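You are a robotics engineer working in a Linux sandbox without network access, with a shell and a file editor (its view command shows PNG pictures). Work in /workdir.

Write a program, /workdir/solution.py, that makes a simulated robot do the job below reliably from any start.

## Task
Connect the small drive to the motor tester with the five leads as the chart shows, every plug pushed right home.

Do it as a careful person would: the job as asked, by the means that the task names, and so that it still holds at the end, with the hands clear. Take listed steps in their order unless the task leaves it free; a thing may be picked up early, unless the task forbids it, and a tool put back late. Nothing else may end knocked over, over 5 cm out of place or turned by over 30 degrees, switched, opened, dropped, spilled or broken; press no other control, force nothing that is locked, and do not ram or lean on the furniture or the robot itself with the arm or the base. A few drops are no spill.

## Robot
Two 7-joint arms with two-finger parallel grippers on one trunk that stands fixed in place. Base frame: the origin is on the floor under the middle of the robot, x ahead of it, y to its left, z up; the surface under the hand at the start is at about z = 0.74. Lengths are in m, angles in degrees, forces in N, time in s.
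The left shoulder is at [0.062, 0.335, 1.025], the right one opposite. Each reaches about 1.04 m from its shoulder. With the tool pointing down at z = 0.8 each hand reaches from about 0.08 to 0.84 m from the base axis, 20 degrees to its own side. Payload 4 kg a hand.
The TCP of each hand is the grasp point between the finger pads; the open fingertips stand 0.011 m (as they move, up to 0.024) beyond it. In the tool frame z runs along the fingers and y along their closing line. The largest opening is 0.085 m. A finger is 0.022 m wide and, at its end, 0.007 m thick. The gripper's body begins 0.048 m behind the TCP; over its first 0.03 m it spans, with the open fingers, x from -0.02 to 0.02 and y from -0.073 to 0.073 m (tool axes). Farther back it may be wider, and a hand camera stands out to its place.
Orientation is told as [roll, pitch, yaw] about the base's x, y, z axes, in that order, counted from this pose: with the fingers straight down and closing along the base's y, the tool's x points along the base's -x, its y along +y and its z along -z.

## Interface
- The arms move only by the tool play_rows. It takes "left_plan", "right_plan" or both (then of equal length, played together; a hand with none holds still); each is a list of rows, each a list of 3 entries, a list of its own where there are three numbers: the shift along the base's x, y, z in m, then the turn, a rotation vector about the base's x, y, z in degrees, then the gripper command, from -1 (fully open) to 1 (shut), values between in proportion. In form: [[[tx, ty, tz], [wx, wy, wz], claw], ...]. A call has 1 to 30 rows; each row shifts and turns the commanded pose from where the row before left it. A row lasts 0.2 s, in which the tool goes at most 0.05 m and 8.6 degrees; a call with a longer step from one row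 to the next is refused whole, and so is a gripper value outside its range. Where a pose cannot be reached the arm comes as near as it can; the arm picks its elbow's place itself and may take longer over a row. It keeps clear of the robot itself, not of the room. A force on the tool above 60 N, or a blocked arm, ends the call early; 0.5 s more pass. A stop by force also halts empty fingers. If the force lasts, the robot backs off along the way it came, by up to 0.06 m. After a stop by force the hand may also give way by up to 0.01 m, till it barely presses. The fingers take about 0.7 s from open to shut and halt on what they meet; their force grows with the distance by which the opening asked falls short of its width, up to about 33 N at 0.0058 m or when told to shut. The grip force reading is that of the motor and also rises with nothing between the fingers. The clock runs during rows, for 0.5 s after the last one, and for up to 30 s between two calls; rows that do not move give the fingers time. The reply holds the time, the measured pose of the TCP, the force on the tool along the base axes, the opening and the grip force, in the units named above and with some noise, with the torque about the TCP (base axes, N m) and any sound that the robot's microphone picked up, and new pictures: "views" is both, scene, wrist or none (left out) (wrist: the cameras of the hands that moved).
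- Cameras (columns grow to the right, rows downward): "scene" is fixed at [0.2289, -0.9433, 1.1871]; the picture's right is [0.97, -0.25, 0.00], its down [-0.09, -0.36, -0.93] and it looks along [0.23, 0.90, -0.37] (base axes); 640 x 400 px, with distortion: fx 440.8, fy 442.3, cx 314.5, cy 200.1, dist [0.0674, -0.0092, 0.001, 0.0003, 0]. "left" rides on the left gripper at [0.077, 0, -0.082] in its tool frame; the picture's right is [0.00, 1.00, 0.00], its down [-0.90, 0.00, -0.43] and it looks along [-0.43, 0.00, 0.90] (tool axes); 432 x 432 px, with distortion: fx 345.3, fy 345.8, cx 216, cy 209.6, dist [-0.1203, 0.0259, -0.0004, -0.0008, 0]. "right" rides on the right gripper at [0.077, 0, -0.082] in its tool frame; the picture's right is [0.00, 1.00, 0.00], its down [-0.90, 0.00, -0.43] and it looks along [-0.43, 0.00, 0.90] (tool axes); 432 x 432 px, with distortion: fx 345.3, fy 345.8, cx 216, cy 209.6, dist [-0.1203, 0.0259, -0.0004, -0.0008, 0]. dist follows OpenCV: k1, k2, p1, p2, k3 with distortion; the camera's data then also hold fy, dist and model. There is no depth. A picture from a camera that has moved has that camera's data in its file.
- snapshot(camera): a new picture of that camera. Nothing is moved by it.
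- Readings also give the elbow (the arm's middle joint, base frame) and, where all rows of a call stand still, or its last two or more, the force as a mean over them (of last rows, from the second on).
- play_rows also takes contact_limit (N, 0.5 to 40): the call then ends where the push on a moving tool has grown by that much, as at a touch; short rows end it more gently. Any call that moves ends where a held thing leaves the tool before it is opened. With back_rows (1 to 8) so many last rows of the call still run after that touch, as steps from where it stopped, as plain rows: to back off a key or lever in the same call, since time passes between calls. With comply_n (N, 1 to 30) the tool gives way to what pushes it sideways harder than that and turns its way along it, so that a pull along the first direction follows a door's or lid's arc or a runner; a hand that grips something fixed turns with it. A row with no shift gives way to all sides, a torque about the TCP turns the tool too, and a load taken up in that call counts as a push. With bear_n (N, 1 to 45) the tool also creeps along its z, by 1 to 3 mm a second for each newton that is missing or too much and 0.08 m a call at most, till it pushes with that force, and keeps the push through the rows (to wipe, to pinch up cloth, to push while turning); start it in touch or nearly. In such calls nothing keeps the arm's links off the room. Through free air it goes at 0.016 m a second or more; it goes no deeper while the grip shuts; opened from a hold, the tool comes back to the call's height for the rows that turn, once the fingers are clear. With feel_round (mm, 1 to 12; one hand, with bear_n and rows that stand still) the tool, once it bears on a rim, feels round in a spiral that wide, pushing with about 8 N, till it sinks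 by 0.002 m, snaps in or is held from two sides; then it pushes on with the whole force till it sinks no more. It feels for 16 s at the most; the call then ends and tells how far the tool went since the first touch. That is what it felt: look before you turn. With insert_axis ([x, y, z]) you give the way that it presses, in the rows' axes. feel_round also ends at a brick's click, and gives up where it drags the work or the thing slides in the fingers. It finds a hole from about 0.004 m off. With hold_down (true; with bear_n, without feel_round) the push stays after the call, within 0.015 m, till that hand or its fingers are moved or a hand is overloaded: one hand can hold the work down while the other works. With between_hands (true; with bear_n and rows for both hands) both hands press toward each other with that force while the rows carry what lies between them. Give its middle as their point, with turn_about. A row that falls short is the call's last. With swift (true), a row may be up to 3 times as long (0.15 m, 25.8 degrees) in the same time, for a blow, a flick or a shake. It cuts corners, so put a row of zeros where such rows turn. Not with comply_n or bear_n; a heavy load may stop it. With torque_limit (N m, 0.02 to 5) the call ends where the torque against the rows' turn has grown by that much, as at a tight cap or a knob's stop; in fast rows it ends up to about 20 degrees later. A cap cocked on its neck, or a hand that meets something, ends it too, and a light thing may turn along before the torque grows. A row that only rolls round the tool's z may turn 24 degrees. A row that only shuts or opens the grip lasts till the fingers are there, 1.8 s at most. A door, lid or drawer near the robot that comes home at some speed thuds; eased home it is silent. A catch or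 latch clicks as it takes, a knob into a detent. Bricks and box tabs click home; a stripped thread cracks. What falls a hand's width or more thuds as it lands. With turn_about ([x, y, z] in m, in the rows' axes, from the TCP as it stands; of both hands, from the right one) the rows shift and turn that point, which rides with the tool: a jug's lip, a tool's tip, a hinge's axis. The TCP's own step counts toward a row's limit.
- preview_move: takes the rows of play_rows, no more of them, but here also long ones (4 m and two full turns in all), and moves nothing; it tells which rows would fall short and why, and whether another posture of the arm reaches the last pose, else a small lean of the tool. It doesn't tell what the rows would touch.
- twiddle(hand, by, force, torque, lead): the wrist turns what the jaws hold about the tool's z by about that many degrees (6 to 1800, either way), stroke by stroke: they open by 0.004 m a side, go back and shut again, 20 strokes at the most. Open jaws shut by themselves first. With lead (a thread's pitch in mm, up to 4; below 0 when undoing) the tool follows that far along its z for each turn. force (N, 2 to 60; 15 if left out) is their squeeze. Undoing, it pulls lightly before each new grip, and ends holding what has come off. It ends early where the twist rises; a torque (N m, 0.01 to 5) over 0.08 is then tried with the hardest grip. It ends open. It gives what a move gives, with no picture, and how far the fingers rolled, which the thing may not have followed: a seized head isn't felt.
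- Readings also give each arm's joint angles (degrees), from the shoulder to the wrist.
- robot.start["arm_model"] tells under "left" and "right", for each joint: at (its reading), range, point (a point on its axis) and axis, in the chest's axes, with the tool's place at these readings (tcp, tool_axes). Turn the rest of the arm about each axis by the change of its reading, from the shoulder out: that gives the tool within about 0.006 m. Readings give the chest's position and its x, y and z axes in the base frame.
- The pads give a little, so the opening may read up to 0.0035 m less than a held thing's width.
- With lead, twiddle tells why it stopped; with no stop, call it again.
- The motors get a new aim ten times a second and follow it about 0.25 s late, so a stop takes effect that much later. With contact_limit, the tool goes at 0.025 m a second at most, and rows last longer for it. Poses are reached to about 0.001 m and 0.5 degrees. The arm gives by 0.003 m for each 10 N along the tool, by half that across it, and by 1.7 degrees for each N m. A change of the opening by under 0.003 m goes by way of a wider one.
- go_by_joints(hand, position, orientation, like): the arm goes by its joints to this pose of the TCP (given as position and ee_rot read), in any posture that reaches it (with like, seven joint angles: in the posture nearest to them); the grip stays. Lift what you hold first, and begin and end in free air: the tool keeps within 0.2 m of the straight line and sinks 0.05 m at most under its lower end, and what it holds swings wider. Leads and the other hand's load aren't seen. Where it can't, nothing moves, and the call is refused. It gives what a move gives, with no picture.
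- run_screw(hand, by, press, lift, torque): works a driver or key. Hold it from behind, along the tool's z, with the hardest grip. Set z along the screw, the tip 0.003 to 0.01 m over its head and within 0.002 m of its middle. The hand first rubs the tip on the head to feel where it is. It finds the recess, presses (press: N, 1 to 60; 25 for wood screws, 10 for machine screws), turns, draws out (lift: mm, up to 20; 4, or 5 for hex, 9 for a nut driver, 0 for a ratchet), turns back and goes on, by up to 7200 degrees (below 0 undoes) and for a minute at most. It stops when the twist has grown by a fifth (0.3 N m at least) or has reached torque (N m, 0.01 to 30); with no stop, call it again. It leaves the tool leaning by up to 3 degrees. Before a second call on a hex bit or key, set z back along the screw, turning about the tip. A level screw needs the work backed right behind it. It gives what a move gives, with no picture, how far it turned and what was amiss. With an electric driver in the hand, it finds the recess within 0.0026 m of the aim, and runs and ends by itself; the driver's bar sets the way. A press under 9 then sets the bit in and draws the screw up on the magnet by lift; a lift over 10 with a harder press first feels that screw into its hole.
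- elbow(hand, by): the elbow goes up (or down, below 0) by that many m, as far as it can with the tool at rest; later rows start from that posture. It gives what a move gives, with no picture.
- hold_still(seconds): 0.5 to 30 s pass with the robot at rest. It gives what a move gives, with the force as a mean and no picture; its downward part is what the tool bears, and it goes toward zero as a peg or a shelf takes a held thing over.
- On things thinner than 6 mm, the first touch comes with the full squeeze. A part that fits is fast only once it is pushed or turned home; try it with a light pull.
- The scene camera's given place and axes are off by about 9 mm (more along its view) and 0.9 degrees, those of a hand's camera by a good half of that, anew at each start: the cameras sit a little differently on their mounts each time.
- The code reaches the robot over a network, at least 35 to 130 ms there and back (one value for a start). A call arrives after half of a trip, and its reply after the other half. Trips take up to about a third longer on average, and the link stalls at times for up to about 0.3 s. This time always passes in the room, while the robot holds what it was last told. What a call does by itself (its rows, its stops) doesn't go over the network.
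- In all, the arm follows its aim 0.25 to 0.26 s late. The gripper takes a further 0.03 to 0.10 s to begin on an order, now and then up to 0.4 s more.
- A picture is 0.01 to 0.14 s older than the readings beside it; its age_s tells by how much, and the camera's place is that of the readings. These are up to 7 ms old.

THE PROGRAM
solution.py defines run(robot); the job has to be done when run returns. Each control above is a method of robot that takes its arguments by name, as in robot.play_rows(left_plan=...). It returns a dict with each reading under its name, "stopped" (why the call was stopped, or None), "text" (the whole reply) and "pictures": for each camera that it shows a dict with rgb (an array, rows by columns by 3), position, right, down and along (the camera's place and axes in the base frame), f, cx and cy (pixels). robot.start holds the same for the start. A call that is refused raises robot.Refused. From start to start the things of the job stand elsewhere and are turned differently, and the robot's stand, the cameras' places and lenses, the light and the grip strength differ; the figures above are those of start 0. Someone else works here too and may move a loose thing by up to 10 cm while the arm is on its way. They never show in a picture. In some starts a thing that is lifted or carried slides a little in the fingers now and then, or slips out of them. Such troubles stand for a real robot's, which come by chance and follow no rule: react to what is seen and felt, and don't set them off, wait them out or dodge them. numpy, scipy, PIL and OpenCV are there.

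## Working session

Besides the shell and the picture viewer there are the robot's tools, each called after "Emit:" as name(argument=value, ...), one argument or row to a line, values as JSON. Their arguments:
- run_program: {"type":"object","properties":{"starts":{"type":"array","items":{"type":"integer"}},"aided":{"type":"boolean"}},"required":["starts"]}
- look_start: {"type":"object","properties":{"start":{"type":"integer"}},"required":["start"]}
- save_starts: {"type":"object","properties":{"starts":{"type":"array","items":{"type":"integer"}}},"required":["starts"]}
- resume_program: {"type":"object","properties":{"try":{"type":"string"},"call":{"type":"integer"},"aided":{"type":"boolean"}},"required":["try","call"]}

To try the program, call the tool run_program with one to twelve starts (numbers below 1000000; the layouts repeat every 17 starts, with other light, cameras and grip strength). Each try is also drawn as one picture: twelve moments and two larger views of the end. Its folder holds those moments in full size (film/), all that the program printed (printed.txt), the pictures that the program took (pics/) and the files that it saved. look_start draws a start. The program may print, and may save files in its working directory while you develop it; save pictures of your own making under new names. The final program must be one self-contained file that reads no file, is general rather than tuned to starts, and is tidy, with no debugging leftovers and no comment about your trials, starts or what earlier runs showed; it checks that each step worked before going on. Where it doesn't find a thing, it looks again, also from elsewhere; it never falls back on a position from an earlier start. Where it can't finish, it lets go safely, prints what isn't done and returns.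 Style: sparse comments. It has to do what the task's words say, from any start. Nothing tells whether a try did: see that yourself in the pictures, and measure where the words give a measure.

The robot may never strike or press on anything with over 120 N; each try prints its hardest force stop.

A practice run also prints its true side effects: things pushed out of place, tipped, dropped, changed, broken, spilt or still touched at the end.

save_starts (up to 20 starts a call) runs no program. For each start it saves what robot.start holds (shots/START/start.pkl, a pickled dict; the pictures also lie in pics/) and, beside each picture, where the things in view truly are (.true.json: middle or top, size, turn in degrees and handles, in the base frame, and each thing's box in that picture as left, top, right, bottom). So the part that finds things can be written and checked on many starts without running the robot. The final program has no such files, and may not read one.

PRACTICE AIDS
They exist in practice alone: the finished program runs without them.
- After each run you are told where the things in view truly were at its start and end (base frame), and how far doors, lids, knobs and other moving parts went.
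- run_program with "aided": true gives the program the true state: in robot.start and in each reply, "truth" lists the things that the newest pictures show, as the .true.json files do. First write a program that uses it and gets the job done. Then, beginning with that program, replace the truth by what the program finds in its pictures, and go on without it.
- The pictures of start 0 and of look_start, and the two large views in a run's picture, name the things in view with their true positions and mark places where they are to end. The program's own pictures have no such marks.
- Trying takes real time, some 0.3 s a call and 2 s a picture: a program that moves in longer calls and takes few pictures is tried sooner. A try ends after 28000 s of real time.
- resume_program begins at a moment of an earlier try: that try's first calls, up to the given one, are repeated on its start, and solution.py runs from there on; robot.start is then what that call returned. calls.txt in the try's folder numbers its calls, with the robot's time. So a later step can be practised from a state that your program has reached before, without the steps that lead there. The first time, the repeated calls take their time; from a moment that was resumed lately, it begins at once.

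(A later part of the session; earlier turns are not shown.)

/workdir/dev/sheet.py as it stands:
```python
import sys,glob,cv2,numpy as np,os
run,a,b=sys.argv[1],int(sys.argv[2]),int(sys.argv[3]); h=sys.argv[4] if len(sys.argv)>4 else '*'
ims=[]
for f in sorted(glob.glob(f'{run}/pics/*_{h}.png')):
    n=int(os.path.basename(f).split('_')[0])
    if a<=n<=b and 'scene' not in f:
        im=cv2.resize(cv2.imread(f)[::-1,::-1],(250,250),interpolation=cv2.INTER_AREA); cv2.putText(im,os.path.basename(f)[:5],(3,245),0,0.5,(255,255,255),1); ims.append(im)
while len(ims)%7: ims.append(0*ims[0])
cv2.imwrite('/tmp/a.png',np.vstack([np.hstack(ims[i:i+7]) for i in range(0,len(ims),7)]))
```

View /tmp/a.png

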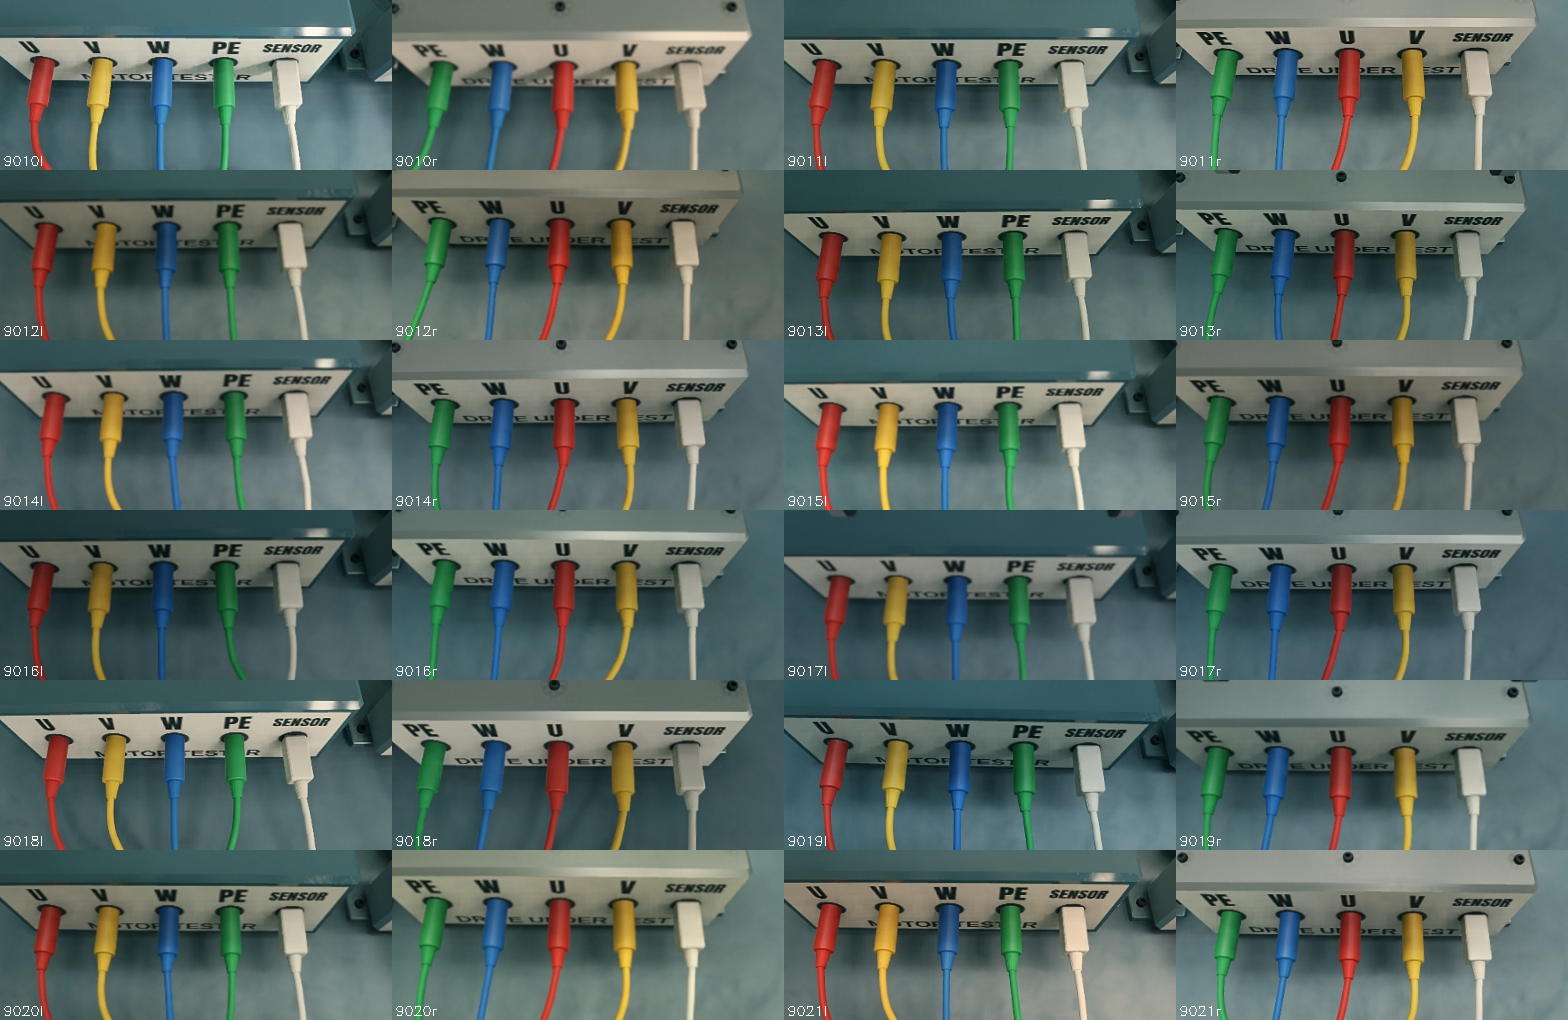

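View /workdir/runs/055_start9015/film.png

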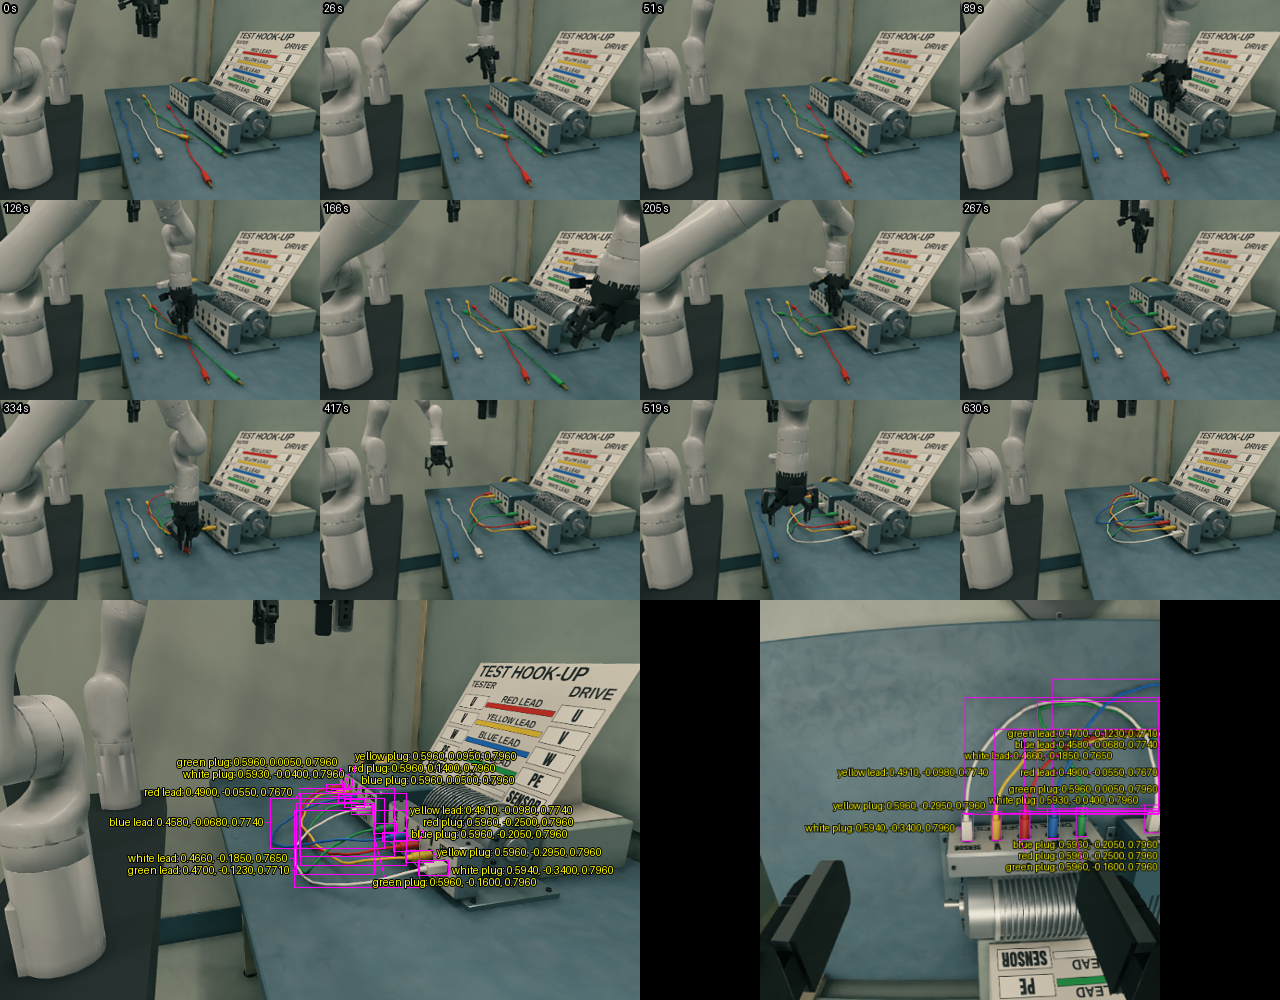

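Emit:
run_program(
  starts=[9022,9023,9024,9025,9026,10013,10016,10018,10019,10021,10027,10028],
)

```text
start 9022: the program ran to its end; ended at 676 s after 265 calls; force stops 0; side effects: none; picture: runs/056_start9022/film.png
truly, at the start (base frame, m): blue lead middle [0.321, -0.05, 0.743]; blue plug middle [0.324, 0.232, 0.747], turned -1.0 degrees; blue plug middle [0.318, -0.332, 0.747], turned 179.0 degrees; white lead middle [0.344, -0.131, 0.743]; white plug middle [0.352, 0.148, 0.747], turned -2.0 degrees; white plug middle [0.336, -0.41, 0.747], turned 178.0 degrees; red lead middle [0.392, 0.051, 0.743]; red plug middle [0.392, 0.333, 0.747], turned 0.0 degrees; red plug middle [0.393, -0.231, 0.747], turned -180.0 degrees; green lead middle [0.487, -0.063, 0.743]; green plug middle [0.443, 0.214, 0.747], turned 10.0 degrees; green plug middle [0.546, -0.337, 0.747], turned -173.0 degrees; yellow lead middle [0.536, 0.054, 0.744]; yellow plug middle [0.59, 0.331, 0.747], turned -12.0 degrees; yellow plug middle [0.462, -0.217, 0.748], turned 160.0 degrees; wiring chart middle [0.843, -0.05, 0.963], turned -90.0 degrees
truly, at the end (base frame, m): blue lead middle [0.408, -0.034, 0.771]; blue plug middle [0.546, 0.1, 0.796], turned -90.0 degrees; blue plug middle [0.546, -0.155, 0.796], turned -90.0 degrees; white lead middle [0.415, -0.136, 0.771]; white plug middle [0.543, 0.01, 0.796], turned -90.0 degrees; white plug middle [0.544, -0.29, 0.796], turned -90.0 degrees; red lead middle [0.441, -0.004, 0.766]; red plug middle [0.546, 0.19, 0.796], turned -90.0 degrees; red plug middle [0.546, -0.2, 0.796], turned -90.0 degrees; green lead middle [0.405, -0.039, 0.768]; green plug middle [0.546, 0.055, 0.796], turned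 90.0 degrees; green plug middle [0.546, -0.11, 0.796], turned -90.0 degrees; yellow lead middle [0.448, -0.044, 0.769]; yellow plug middle [0.546, 0.145, 0.796], turned -90.0 degrees; yellow plug middle [0.546, -0.245, 0.796], turned 90.0 degrees
All five leads are connected as the chart shows, and every plug is home.

start 9023: the program ran to its end; ended at 710 s after 277 calls; force stops 0; side effects: none; picture: runs/056_start9023/film.png
truly, at the start (base frame, m): blue lead middle [0.376, 0.107, 0.743]; blue plug middle [0.383, 0.389, 0.747], turned -2.0 degrees; blue plug middle [0.368, -0.175, 0.747], turned 178.0 degrees; white lead middle [0.433, -0.098, 0.743]; white plug middle [0.454, 0.18, 0.747], turned -5.0 degrees; white plug middle [0.412, -0.377, 0.747], turned 175.0 degrees; red lead middle [0.487, 0.086, 0.744]; red plug middle [0.509, 0.366, 0.747], turned -7.0 degrees; red plug middle [0.46, -0.194, 0.747], turned 165.0 degrees; green lead middle [0.554, -0.083, 0.743]; green plug middle [0.594, 0.195, 0.747], turned -9.0 degrees; green plug middle [0.504, -0.36, 0.747], turned 172.0 degrees; yellow lead middle [0.504, 0.082, 0.745]; yellow plug middle [0.455, 0.36, 0.747], turned 9.0 degrees; yellow plug middle [0.559, -0.194, 0.748], turned -161.0 degrees
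truly, at the end (base frame, m): blue lead middle [0.459, 0.023, 0.766]; blue plug middle [0.596, 0.15, 0.796], turned -90.0 degrees; blue plug middle [0.596, -0.105, 0.796], turned -91.0 degrees; white lead middle [0.467, -0.088, 0.765]; white plug middle [0.593, 0.06, 0.796], turned -90.0 degrees; white plug middle [0.593, -0.24, 0.796], turned -90.0 degrees; red lead middle [0.492, 0.041, 0.766]; red plug middle [0.596, 0.24, 0.796], turned -89.0 degrees; red plug middle [0.596, -0.15, 0.796], turned -90.0 degrees; green lead middle [0.513, -0.018, 0.778]; green plug middle [0.596, 0.105, 0.796], turned 90.0 degrees; green plug middle [0.596, -0.06, 0.796], turned -90.0 degrees; yellow lead middle [0.494, 0.003, 0.766]; yellow plug middle [0.596, 0.195, 0.796], turned -90.0 degrees; yellow plug middle [0.596, -0.195, 0.796], turned -90.0 degrees
All five leads are connected as the chart shows, and every plug is home.

start 9024: the program ran to its end; ended at 659 s after 265 calls; force stops 0; side effects: none; picture: runs/056_start9024/film.png
truly, at the start (base frame, m): blue lead middle [0.284, 0.023, 0.743]; blue plug middle [0.27, 0.304, 0.747], turned 3.0 degrees; blue plug middle [0.298, -0.259, 0.747], turned -177.0 degrees; white lead middle [0.424, -0.055, 0.744]; white plug middle [0.469, 0.22, 0.748], turned -15.0 degrees; white plug middle [0.387, -0.332, 0.747], turned 172.0 degrees; red lead middle [0.39, 0.107, 0.743]; red plug middle [0.392, 0.389, 0.747], turned 0.0 degrees; red plug middle [0.388, -0.175, 0.747], turned 180.0 degrees; green lead middle [0.545, -0.118, 0.743]; green plug middle [0.548, 0.164, 0.747], turned -1.0 degrees; green plug middle [0.542, -0.4, 0.747], turned 179.0 degrees; yellow lead middle [0.458,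 0.02, 0.743]; yellow plug middle [0.451, 0.301, 0.747], turned -6.0 degrees; yellow plug middle [0.466, -0.262, 0.747], turned -179.0 degrees
truly, at the end (base frame, m): blue lead middle [0.409, 0.024, 0.769]; blue plug middle [0.546, 0.15, 0.796], turned -90.0 degrees; blue plug middle [0.546, -0.105, 0.796], turned -90.0 degrees; white lead middle [0.419, -0.085, 0.765]; white plug middle [0.543, 0.06, 0.796], turned -90.0 degrees; white plug middle [0.543, -0.24, 0.796], turned -90.0 degrees; red lead middle [0.438, 0.044, 0.777]; red plug middle [0.546, 0.24, 0.796], turned -90.0 degrees; red plug middle [0.546, -0.15, 0.796], turned -90.0 degrees; green lead middle [0.441, -0.033, 0.766]; green plug middle [0.546, 0.105, 0.796], turned -90.0 degrees; green plug middle [0.546, -0.06, 0.796], turned -90.0 degrees; yellow lead middle [0.451, 0.001, 0.764]; yellow plug middle [0.546, 0.195, 0.796], turned -90.0 degrees; yellow plug middle [0.546, -0.195, 0.796], turned -90.0 degrees
All five leads are connected as the chart shows, and every plug is home.

start 9025: the program ran to its end; ended at 834 s after 325 calls; force stops 0; side effects: none; picture: runs/056_start9025/film.png
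truly, at the start (base frame, m): blue lead middle [0.474, -0.011, 0.744]; blue plug middle [0.426, 0.266, 0.747], turned 10.0 degrees; blue plug middle [0.519, -0.289, 0.748], turned -175.0 degrees; white lead middle [0.54, -0.066, 0.743]; white plug middle [0.596, 0.206, 0.747], turned -10.0 degrees; white plug middle [0.47, -0.335, 0.747], turned 168.0 degrees; red lead middle [0.505, -0.009, 0.745]; red plug middle [0.487, 0.271, 0.747], turned 4.0 degrees; red plug middle [0.562, -0.283, 0.747], turned -159.0 degrees; green lead middle [0.556, -0.112, 0.75]; green plug middle [0.566, 0.158, 0.748], turned 14.0 degrees; green plug middle [0.551, -0.377, 0.749], turned -151.0 degrees; yellow lead middle [0.637, -0.063, 0.743]; yellow plug middle [0.64, 0.219, 0.747], turned -1.0 degrees; yellow plug middle [0.633, -0.345, 0.747], turned 179.0 degrees
truly, at the end (base frame, m): blue lead middle [0.509, -0.074, 0.767]; blue plug middle [0.646, 0.05, 0.796], turned -90.0 degrees; blue plug middle [0.646, -0.205, 0.796], turned -90.0 degrees; white lead middle [0.517, -0.178, 0.768]; white plug middle [0.643, -0.04, 0.796], turned -90.0 degrees; white plug middle [0.644, -0.34, 0.796], turned -90.0 degrees; red lead middle [0.536, -0.056, 0.768]; red plug middle [0.646, 0.14, 0.796], turned -90.0 degrees; red plug middle [0.646, -0.249, 0.796], turned 53.0 degrees; green lead middle [0.524, -0.089, 0.765]; green plug middle [0.646, 0.005, 0.796], turned -90.0 degrees; green plug middle [0.646, -0.16, 0.796], turned -90.0 degrees; yellow lead middle [0.542, -0.101, 0.764]; yellow plug middle [0.646, 0.095, 0.796], turned -90.0 degrees; yellow plug middle [0.646, -0.295, 0.796], turned -90.0 degrees
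All five leads are connected as the chart shows, and every plug is home.

start 9026: the program ran to its end; ended at 667 s after 265 calls; force stops 0; side effects: none; picture: runs/056_start9026/film.png
truly, at the start (base frame, m): blue lead middle [0.391, 0.088, 0.743]; blue plug middle [0.439, 0.366, 0.747], turned -10.0 degrees; blue plug middle [0.343, -0.19, 0.747], turned 170.0 degrees; white lead middle [0.484, 0.1, 0.743]; white plug middle [0.492, 0.372, 0.747], turned 15.0 degrees; white plug middle [0.468, -0.17, 0.747], turned -165.0 degrees; red lead middle [0.511, -0.105, 0.743]; red plug middle [0.592, 0.165, 0.747], turned -16.0 degrees; red plug middle [0.448, -0.379, 0.747], turned 173.0 degrees; green lead middle [0.472, -0.049, 0.746]; green plug middle [0.465, 0.232, 0.747], turned -7.0 degrees; green plug middle [0.501, -0.329, 0.747], turned -178.0 degrees; yellow lead middle [0.556, 0.079, 0.745]; yellow plug middle [0.593, 0.359, 0.747], turned -7.0 degrees; yellow plug middle [0.516, -0.2, 0.747], turned 172.0 degrees
truly, at the end (base frame, m): blue lead middle [0.458, 0.025, 0.769]; blue plug middle [0.596, 0.15, 0.796], turned -90.0 degrees; blue plug middle [0.596, -0.105, 0.796], turned -90.0 degrees; white lead middle [0.481, -0.061, 0.767]; white plug middle [0.593, 0.06, 0.796], turned -91.0 degrees; white plug middle [0.593, -0.24, 0.795], turned -90.0 degrees; red lead middle [0.491, 0.033, 0.765]; red plug middle [0.596, 0.24, 0.796], turned -90.0 degrees; red plug middle [0.596, -0.15, 0.796], turned -90.0 degrees; green lead middle [0.458, -0.011, 0.767]; green plug middle [0.596, 0.105, 0.796], turned -90.0 degrees; green plug middle [0.596, -0.06, 0.796], turned -90.0 degrees; yellow lead middle [0.491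, -0.001, 0.767]; yellow plug middle [0.596, 0.195, 0.796], turned -90.0 degrees; yellow plug middle [0.596, -0.195, 0.796], turned -90.0 degrees
All five leads are connected as the chart shows, and every plug is home.

start 10013: the program ran to its end; ended at 707 s after 274 calls; force stops 0; side effects: none; picture: runs/056_start10013/film.png
truly, at the start (base frame, m): blue lead middle [0.313, 0.021, 0.743]; blue plug middle [0.313, 0.303, 0.747], turned 0.0 degrees; blue plug middle [0.314, -0.261, 0.747], turned -180.0 degrees; white lead middle [0.408, -0.173, 0.743]; white plug middle [0.368, 0.104, 0.747], turned 9.0 degrees; white plug middle [0.456, -0.448, 0.747], turned -169.0 degrees; red lead middle [0.46, -0.193, 0.743]; red plug middle [0.42, 0.087, 0.747], turned 6.0 degrees; red plug middle [0.501, -0.472, 0.747], turned -173.0 degrees; green lead middle [0.427, -0.073, 0.743]; green plug middle [0.394, 0.206, 0.747], turned 4.0 degrees; green plug middle [0.495, -0.346, 0.748], turned -159.0 degrees; yellow lead middle [0.482, 0.014, 0.744]; yellow plug middle [0.511, 0.294, 0.747], turned -5.0 degrees; yellow plug middle [0.416, -0.258, 0.752], turned 156.0 degrees
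truly, at the end (base frame, m): blue lead middle [0.409, -0.071, 0.77]; blue plug middle [0.546, 0.05, 0.796], turned -90.0 degrees; blue plug middle [0.546, -0.205, 0.796], turned -90.0 degrees; white lead middle [0.414, -0.186, 0.773]; white plug middle [0.543, -0.04, 0.797], turned -89.0 degrees; white plug middle [0.544, -0.34, 0.796], turned -90.0 degrees; red lead middle [0.438, -0.057, 0.777]; red plug middle [0.546, 0.14, 0.796], turned -91.0 degrees; red plug middle [0.546, -0.25, 0.796], turned -90.0 degrees; green lead middle [0.416, -0.069, 0.765]; green plug middle [0.546, 0.005, 0.796], turned -130.0 degrees; green plug middle [0.546, -0.16, 0.796], turned -90.0 degrees; yellow lead middle [0.446, -0.09, 0.775]; yellow plug middle [0.546, 0.095, 0.796], turned -90.0 degrees; yellow plug middle [0.546, -0.295, 0.796], turned 89.0 degrees
All five leads are connected as the chart shows, and every plug is home.

start 10016: the program ran to its end; ended at 725 s after 283 calls; force stops 0; side effects: none; picture: runs/056_start10016/film.png
truly, at the start (base frame, m): blue lead middle [0.424, -0.189, 0.743]; blue plug middle [0.387, 0.091, 0.747], turned 8.0 degrees; blue plug middle [0.461, -0.469, 0.747], turned -172.0 degrees; white lead middle [0.434, -0.01, 0.744]; white plug middle [0.433, 0.27, 0.747], turned 1.0 degrees; white plug middle [0.415, -0.288, 0.748], turned 168.0 degrees; red lead middle [0.586, -0.214, 0.743]; red plug middle [0.637, 0.063, 0.747], turned -2.0 degrees; red plug middle [0.529, -0.489, 0.747], turned 170.0 degrees; green lead middle [0.573, 0.006, 0.744]; green plug middle [0.538, 0.284, 0.747], turned 8.0 degrees; green plug middle [0.643, -0.263, 0.747], turned -167.0 degrees; yellow lead middle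 [0.568, -0.005, 0.744]; yellow plug middle [0.597, 0.274, 0.747], turned -6.0 degrees; yellow plug middle [0.585, -0.283, 0.748], turned -170.0 degrees
truly, at the end (base frame, m): blue lead middle [0.518, -0.111, 0.77]; blue plug middle [0.646, 0.05, 0.796], turned -90.0 degrees; blue plug middle [0.646, -0.205, 0.796], turned -90.0 degrees; white lead middle [0.525, -0.16, 0.769]; white plug middle [0.643, -0.04, 0.796], turned -90.0 degrees; white plug middle [0.643, -0.339, 0.796], turned -91.0 degrees; red lead middle [0.543, -0.062, 0.767]; red plug middle [0.646, 0.14, 0.796], turned -90.0 degrees; red plug middle [0.646, -0.25, 0.796], turned -90.0 degrees; green lead middle [0.504, -0.102, 0.764]; green plug middle [0.646, 0.005, 0.796], turned -90.0 degrees; green plug middle [0.646, -0.16, 0.796], turned -90.0 degrees; yellow lead middle [0.539, -0.096, 0.772]; yellow plug middle [0.646, 0.095, 0.796], turned -90.0 degrees; yellow plug middle [0.646, -0.295, 0.796], turned -90.0 degrees
All five leads are connected as the chart shows, and every plug is home.

start 10018: the program ran to its end; ended at 717 s after 270 calls; force stops 0; side effects: none; picture: runs/056_start10018/film.png
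truly, at the start (base frame, m): blue lead middle [0.337, -0.039, 0.743]; blue plug middle [0.343, 0.243, 0.747], turned -1.0 degrees; blue plug middle [0.332, -0.321, 0.747], turned 179.0 degrees; white lead middle [0.403, -0.04, 0.743]; white plug middle [0.403, 0.239, 0.747], turned 0.0 degrees; white plug middle [0.404, -0.32, 0.747], turned -180.0 degrees; red lead middle [0.535, -0.196, 0.743]; red plug middle [0.573, 0.082, 0.747], turned -1.0 degrees; red plug middle [0.487, -0.473, 0.747], turned 174.0 degrees; green lead middle [0.522, -0.092, 0.746]; green plug middle [0.484, 0.184, 0.747], turned -7.0 degrees; green plug middle [0.588, -0.363, 0.747], turned -173.0 degrees; yellow lead middle [0.486, 0.013, 0.745]; yellow plug middle [0.498, 0.293, 0.747], turned -178.0 degrees; yellow plug middle [0.521, -0.254, 0.753], turned 30.0 degrees
truly, at the end (base frame, m): blue lead middle [0.458, -0.067, 0.774]; blue plug middle [0.596, 0.05, 0.796], turned -90.0 degrees; blue plug middle [0.596, -0.205, 0.796], turned -90.0 degrees; white lead middle [0.466, -0.185, 0.765]; white plug middle [0.593, -0.04, 0.796], turned -90.0 degrees; white plug middle [0.594, -0.34, 0.795], turned -90.0 degrees; red lead middle [0.491, -0.056, 0.768]; red plug middle [0.596, 0.14, 0.796], turned -90.0 degrees; red plug middle [0.596, -0.25, 0.796], turned -90.0 degrees; green lead middle [0.469, -0.122, 0.771]; green plug middle [0.596, 0.005, 0.796], turned -29.0 degrees; green plug middle [0.596, -0.16, 0.796], turned -90.0 degrees; yellow lead middle [0.492, -0.098, 0.775]; yellow plug middle [0.596, 0.095, 0.796], turned 90.0 degrees; yellow plug middle [0.596, -0.295, 0.796], turned 90.0 degrees
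All five leads are connected as the chart shows, and every plug is home.

start 10019: the program ran to its end; ended at 2054 s after 892 calls; force stops 0; side effects: none; picture: runs/056_start10019/film.png
truly, at the start (base frame, m): blue lead middle [0.334, 0.004, 0.743]; blue plug middle [0.322, 0.286, 0.747], turned 2.0 degrees; blue plug middle [0.346, -0.278, 0.747], turned -178.0 degrees; white lead middle [0.542, -0.092, 0.744]; white plug middle [0.585, 0.181, 0.747], turned 3.0 degrees; white plug middle [0.469, -0.36, 0.747], turned 169.0 degrees; red lead middle [0.514, 0.133, 0.746]; red plug middle [0.508, 0.412, 0.747], turned -5.0 degrees; red plug middle [0.574, -0.142, 0.748], turned -170.0 degrees; green lead middle [0.517, 0.081, 0.743]; green plug middle [0.584, 0.352, 0.747], turned -8.0 degrees; green plug middle [0.483, -0.191, 0.747], turned -170.0 degrees; yellow lead middle [0.52, 0.071, 0.747]; yellow plug middle [0.484, 0.35, 0.747], turned 5.0 degrees; yellow plug middle [0.554, -0.205, 0.748], turned 176.0 degrees
truly, at the end (base frame, m): blue lead middle [0.459, 0.077, 0.764]; blue plug middle [0.596, 0.2, 0.796], turned -90.0 degrees; blue plug middle [0.596, -0.055, 0.796], turned -90.0 degrees; white lead middle [0.512, -0.17, 0.747]; white plug middle [0.401, 0.072, 0.751], turned -164.0 degrees; white plug middle [0.458, -0.381, 0.748], turned -45.0 degrees; red lead middle [0.493, 0.097, 0.764]; red plug middle [0.596, 0.29, 0.796], turned -89.0 degrees; red plug middle [0.596, -0.1, 0.796], turned -90.0 degrees; green lead middle [0.47, 0.132, 0.8]; green plug middle [0.596, 0.155, 0.796], turned -90.0 degrees; green plug middle [0.594, -0.01, 0.796], turned -90.0 degrees; yellow lead middle [0.492,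 0.048, 0.764]; yellow plug middle [0.596, 0.245, 0.796], turned -90.0 degrees; yellow plug middle [0.596, -0.145, 0.796], turned -90.0 degrees
Not finished: too many attempts in a row failed. Not plugged in: white at the tester, white at the drive.

start 10021: the program ran to its end; ended at 741 s after 283 calls; force stops 0; side effects: none; picture: runs/056_start10021/film.png
truly, at the start (base frame, m): blue lead middle [0.403, 0.049, 0.743]; blue plug middle [0.403, 0.331, 0.747], turned 0.0 degrees; blue plug middle [0.403, -0.233, 0.747], turned 180.0 degrees; white lead middle [0.445, -0.077, 0.743]; white plug middle [0.443, 0.203, 0.747], turned 0.0 degrees; white plug middle [0.447, -0.356, 0.747], turned -180.0 degrees; red lead middle [0.498, 0.036, 0.743]; red plug middle [0.51, 0.317, 0.747], turned -2.0 degrees; red plug middle [0.488, -0.246, 0.747], turned 178.0 degrees; green lead middle [0.621, 0.053, 0.744]; green plug middle [0.629, 0.332, 0.747], turned -13.0 degrees; green plug middle [0.625, -0.228, 0.747], turned 177.0 degrees; yellow lead middle [0.632, 0.127, 0.745]; yellow plug middle [0.702, 0.399, 0.747], turned -24.0 degrees; yellow plug middle [0.58, -0.148, 0.748], turned 164.0 degrees
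truly, at the end (base frame, m): blue lead middle [0.509, 0.029, 0.768]; blue plug middle [0.646, 0.15, 0.796], turned -90.0 degrees; blue plug middle [0.646, -0.105, 0.796], turned -90.0 degrees; white lead middle [0.517, -0.09, 0.766]; white plug middle [0.643, 0.06, 0.796], turned -90.0 degrees; white plug middle [0.643, -0.24, 0.797], turned -89.0 degrees; red lead middle [0.537, 0.044, 0.766]; red plug middle [0.646, 0.24, 0.796], turned -89.0 degrees; red plug middle [0.646, -0.15, 0.796], turned -90.0 degrees; green lead middle [0.532, 0.048, 0.77]; green plug middle [0.646, 0.105, 0.796], turned -90.0 degrees; green plug middle [0.646, -0.06, 0.796], turned -90.0 degrees; yellow lead middle [0.54, 0.006, 0.77]; yellow plug middle [0.646, 0.195, 0.796], turned -90.0 degrees; yellow plug middle [0.646, -0.195, 0.796], turned 89.0 degrees
All five leads are connected as the chart shows, and every plug is home.

start 10027: the program ran to its end; ended at 716 s after 285 calls; force stops 0; side effects: none; picture: runs/056_start10027/film.png
truly, at the start (base frame, m): blue lead middle [0.284, 0.023, 0.743]; blue plug middle [0.27, 0.304, 0.747], turned 3.0 degrees; blue plug middle [0.298, -0.259, 0.747], turned -177.0 degrees; white lead middle [0.424, -0.055, 0.744]; white plug middle [0.469, 0.22, 0.748], turned -15.0 degrees; white plug middle [0.387, -0.332, 0.747], turned 172.0 degrees; red lead middle [0.39, 0.107, 0.743]; red plug middle [0.392, 0.389, 0.747], turned 0.0 degrees; red plug middle [0.388, -0.175, 0.747], turned 180.0 degrees; green lead middle [0.545, -0.118, 0.743]; green plug middle [0.548, 0.164, 0.747], turned -1.0 degrees; green plug middle [0.542, -0.4, 0.747], turned 179.0 degrees; yellow lead middle [0.458, 0.02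, 0.743]; yellow plug middle [0.451, 0.301, 0.747], turned -6.0 degrees; yellow plug middle [0.466, -0.262, 0.747], turned -179.0 degrees
truly, at the end (base frame, m): blue lead middle [0.412, 0.007, 0.772]; blue plug middle [0.546, 0.15, 0.796], turned -90.0 degrees; blue plug middle [0.546, -0.105, 0.796], turned -90.0 degrees; white lead middle [0.427, -0.067, 0.764]; white plug middle [0.543, 0.06, 0.796], turned -90.0 degrees; white plug middle [0.543, -0.24, 0.796], turned -90.0 degrees; red lead middle [0.436, 0.032, 0.774]; red plug middle [0.546, 0.24, 0.796], turned -89.0 degrees; red plug middle [0.546, -0.15, 0.796], turned -90.0 degrees; green lead middle [0.452, -0.032, 0.766]; green plug middle [0.546, 0.105, 0.796], turned 14.0 degrees; green plug middle [0.546, -0.06, 0.796], turned -90.0 degrees; yellow lead middle [0.451, 0.004, 0.764]; yellow plug middle [0.546, 0.195, 0.796], turned -90.0 degrees; yellow plug middle [0.546, -0.195, 0.796], turned -90.0 degrees
All five leads are connected as the chart shows, and every plug is home.

start 10028: the program ran to its end; ended at 696 s after 280 calls; force stops 0; side effects: none; picture: runs/056_start10028/film.png
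truly, at the start (base frame, m): blue lead middle [0.474, -0.011, 0.744]; blue plug middle [0.426, 0.266, 0.747], turned 10.0 degrees; blue plug middle [0.519, -0.289, 0.748], turned -175.0 degrees; white lead middle [0.54, -0.066, 0.743]; white plug middle [0.596, 0.206, 0.747], turned -10.0 degrees; white plug middle [0.47, -0.335, 0.747], turned 168.0 degrees; red lead middle [0.505, -0.009, 0.745]; red plug middle [0.487, 0.271, 0.747], turned 4.0 degrees; red plug middle [0.562, -0.283, 0.747], turned -159.0 degrees; green lead middle [0.556, -0.112, 0.75]; green plug middle [0.566, 0.158, 0.748], turned 14.0 degrees; green plug middle [0.551, -0.377, 0.749], turned -151.0 degrees; yellow lead middle [0.637, -0.063, 0.743]; yellow plug middle [0.64, 0.219, 0.747], turned -1.0 degrees; yellow plug middle [0.633, -0.345, 0.747], turned 179.0 degrees
truly, at the end (base frame, m): blue lead middle [0.509, -0.071, 0.765]; blue plug middle [0.646, 0.05, 0.796], turned -90.0 degrees; blue plug middle [0.646, -0.205, 0.796], turned -89.0 degrees; white lead middle [0.515, -0.184, 0.77]; white plug middle [0.643, -0.04, 0.796], turned -90.0 degrees; white plug middle [0.644, -0.34, 0.796], turned -90.0 degrees; red lead middle [0.539, -0.054, 0.767]; red plug middle [0.646, 0.14, 0.796], turned -90.0 degrees; red plug middle [0.646, -0.25, 0.796], turned 28.0 degrees; green lead middle [0.503, -0.072, 0.767]; green plug middle [0.646, 0.005, 0.796], turned -90.0 degrees; green plug middle [0.646, -0.16, 0.796], turned -90.0 degrees; yellow lead middle [0.542, -0.1, 0.765]; yellow plug middle [0.646, 0.095, 0.796], turned -90.0 degrees; yellow plug middle [0.646, -0.295, 0.796], turned -90.0 degrees
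All five leads are connected as the chart shows, and every plug is home.
```

```bash
cd /workdir && R=runs/056_start10019; ls $R/pics/*.png | wc -l; head -5 $R/calls.txt | cut -c1-200; ls $R/pics | grep png | tail -3; python3 dev/sheet.py $R 0 100; ls $R/pics | grep png | tr '\n' ' ' | cut -c1-3000
```

```text
178
1 1.0 s play_rows
2 2.5 s play_rows
3 4.5 s play_rows
4 7.4 s play_rows
5 10.0 s play_rows
931_right.png
932_right.png
933_right.png
000_left.png 000_right.png 000_scene.png 003_left.png 004_right.png 007_left.png 008_left.png 010_left.png 011_left.png 013_left.png 014_left.png 017_right.png 018_right.png 020_right.png 021_right.png 023_right.png 024_right.png 026_right.png 030_left.png 031_right.png 041_left.png 042_right.png 052_left.png 053_right.png 063_left.png 064_right.png 073_left.png 074_right.png 075_left.png 076_left.png 086_left.png 099_left.png 100_right.png 101_right.png 102_right.png 113_right.png 125_left.png 126_right.png 135_left.png 136_right.png 137_left.png 138_left.png 147_left.png 160_left.png 161_right.png 162_right.png 164_right.png 173_right.png 185_left.png 186_right.png 194_left.png 195_right.png 203_left.png 204_right.png 206_left.png 207_left.png 231_left.png 232_right.png 233_left.png 234_left.png 243_left.png 254_left.png 255_right.png 256_right.png 258_right.png 266_right.png 279_left.png 280_right.png 281_left.png 282_left.png 291_left.png 303_left.png 304_right.png 305_right.png 306_right.png 314_right.png 326_left.png 327_right.png 329_left.png 330_left.png 350_left.png 351_right.png 353_left.png 354_left.png 387_left.png 388_right.png 389_left.png 390_left.png 428_left.png 429_right.png 439_left.png 440_right.png 441_left.png 442_left.png 445_left.png 446_left.png 470_left.png 471_right.png 472_right.png 473_right.png 475_left.png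 476_right.png 479_left.png 480_right.png 481_right.png 482_right.png 505_left.png 506_right.png 507_right.png 508_right.png 532_left.png 533_right.png 534_right.png 535_right.png 557_left.png 558_right.png 559_right.png 560_right.png 582_left.png 583_right.png 584_right.png 585_right.png 606_left.png 607_right.png 608_right.png 609_right.png 631_left.png 632_right.png 633_right.png 634_right.png 654_left.png 655_right.png 656_right.png 657_right.png 678_left.png 679_right.png 680_right.png 681_right.png 703_left.png 704_right.png 705_right.png 706_right.png 729_left.png 730_right.png 731_right.png 732_right.png 753_left.png 754_right.png 755_right.png 756_right.png 779_left.png 780_right.png 781_right.png 782_right.png 803_left.png 804_right.png 805_right.png 807_right.png 830_left.png 831_right.png 832_right.png 833_right.png 855_left.png 856_right.png 857_right.png 858_right.png 879_left.png 880_right.png 881_right.png 882_right.png 904_left.png 905_right.png 906_right.png 907_right.png 930_left.png 931_right.png 932_right.png 933_right.png 
```

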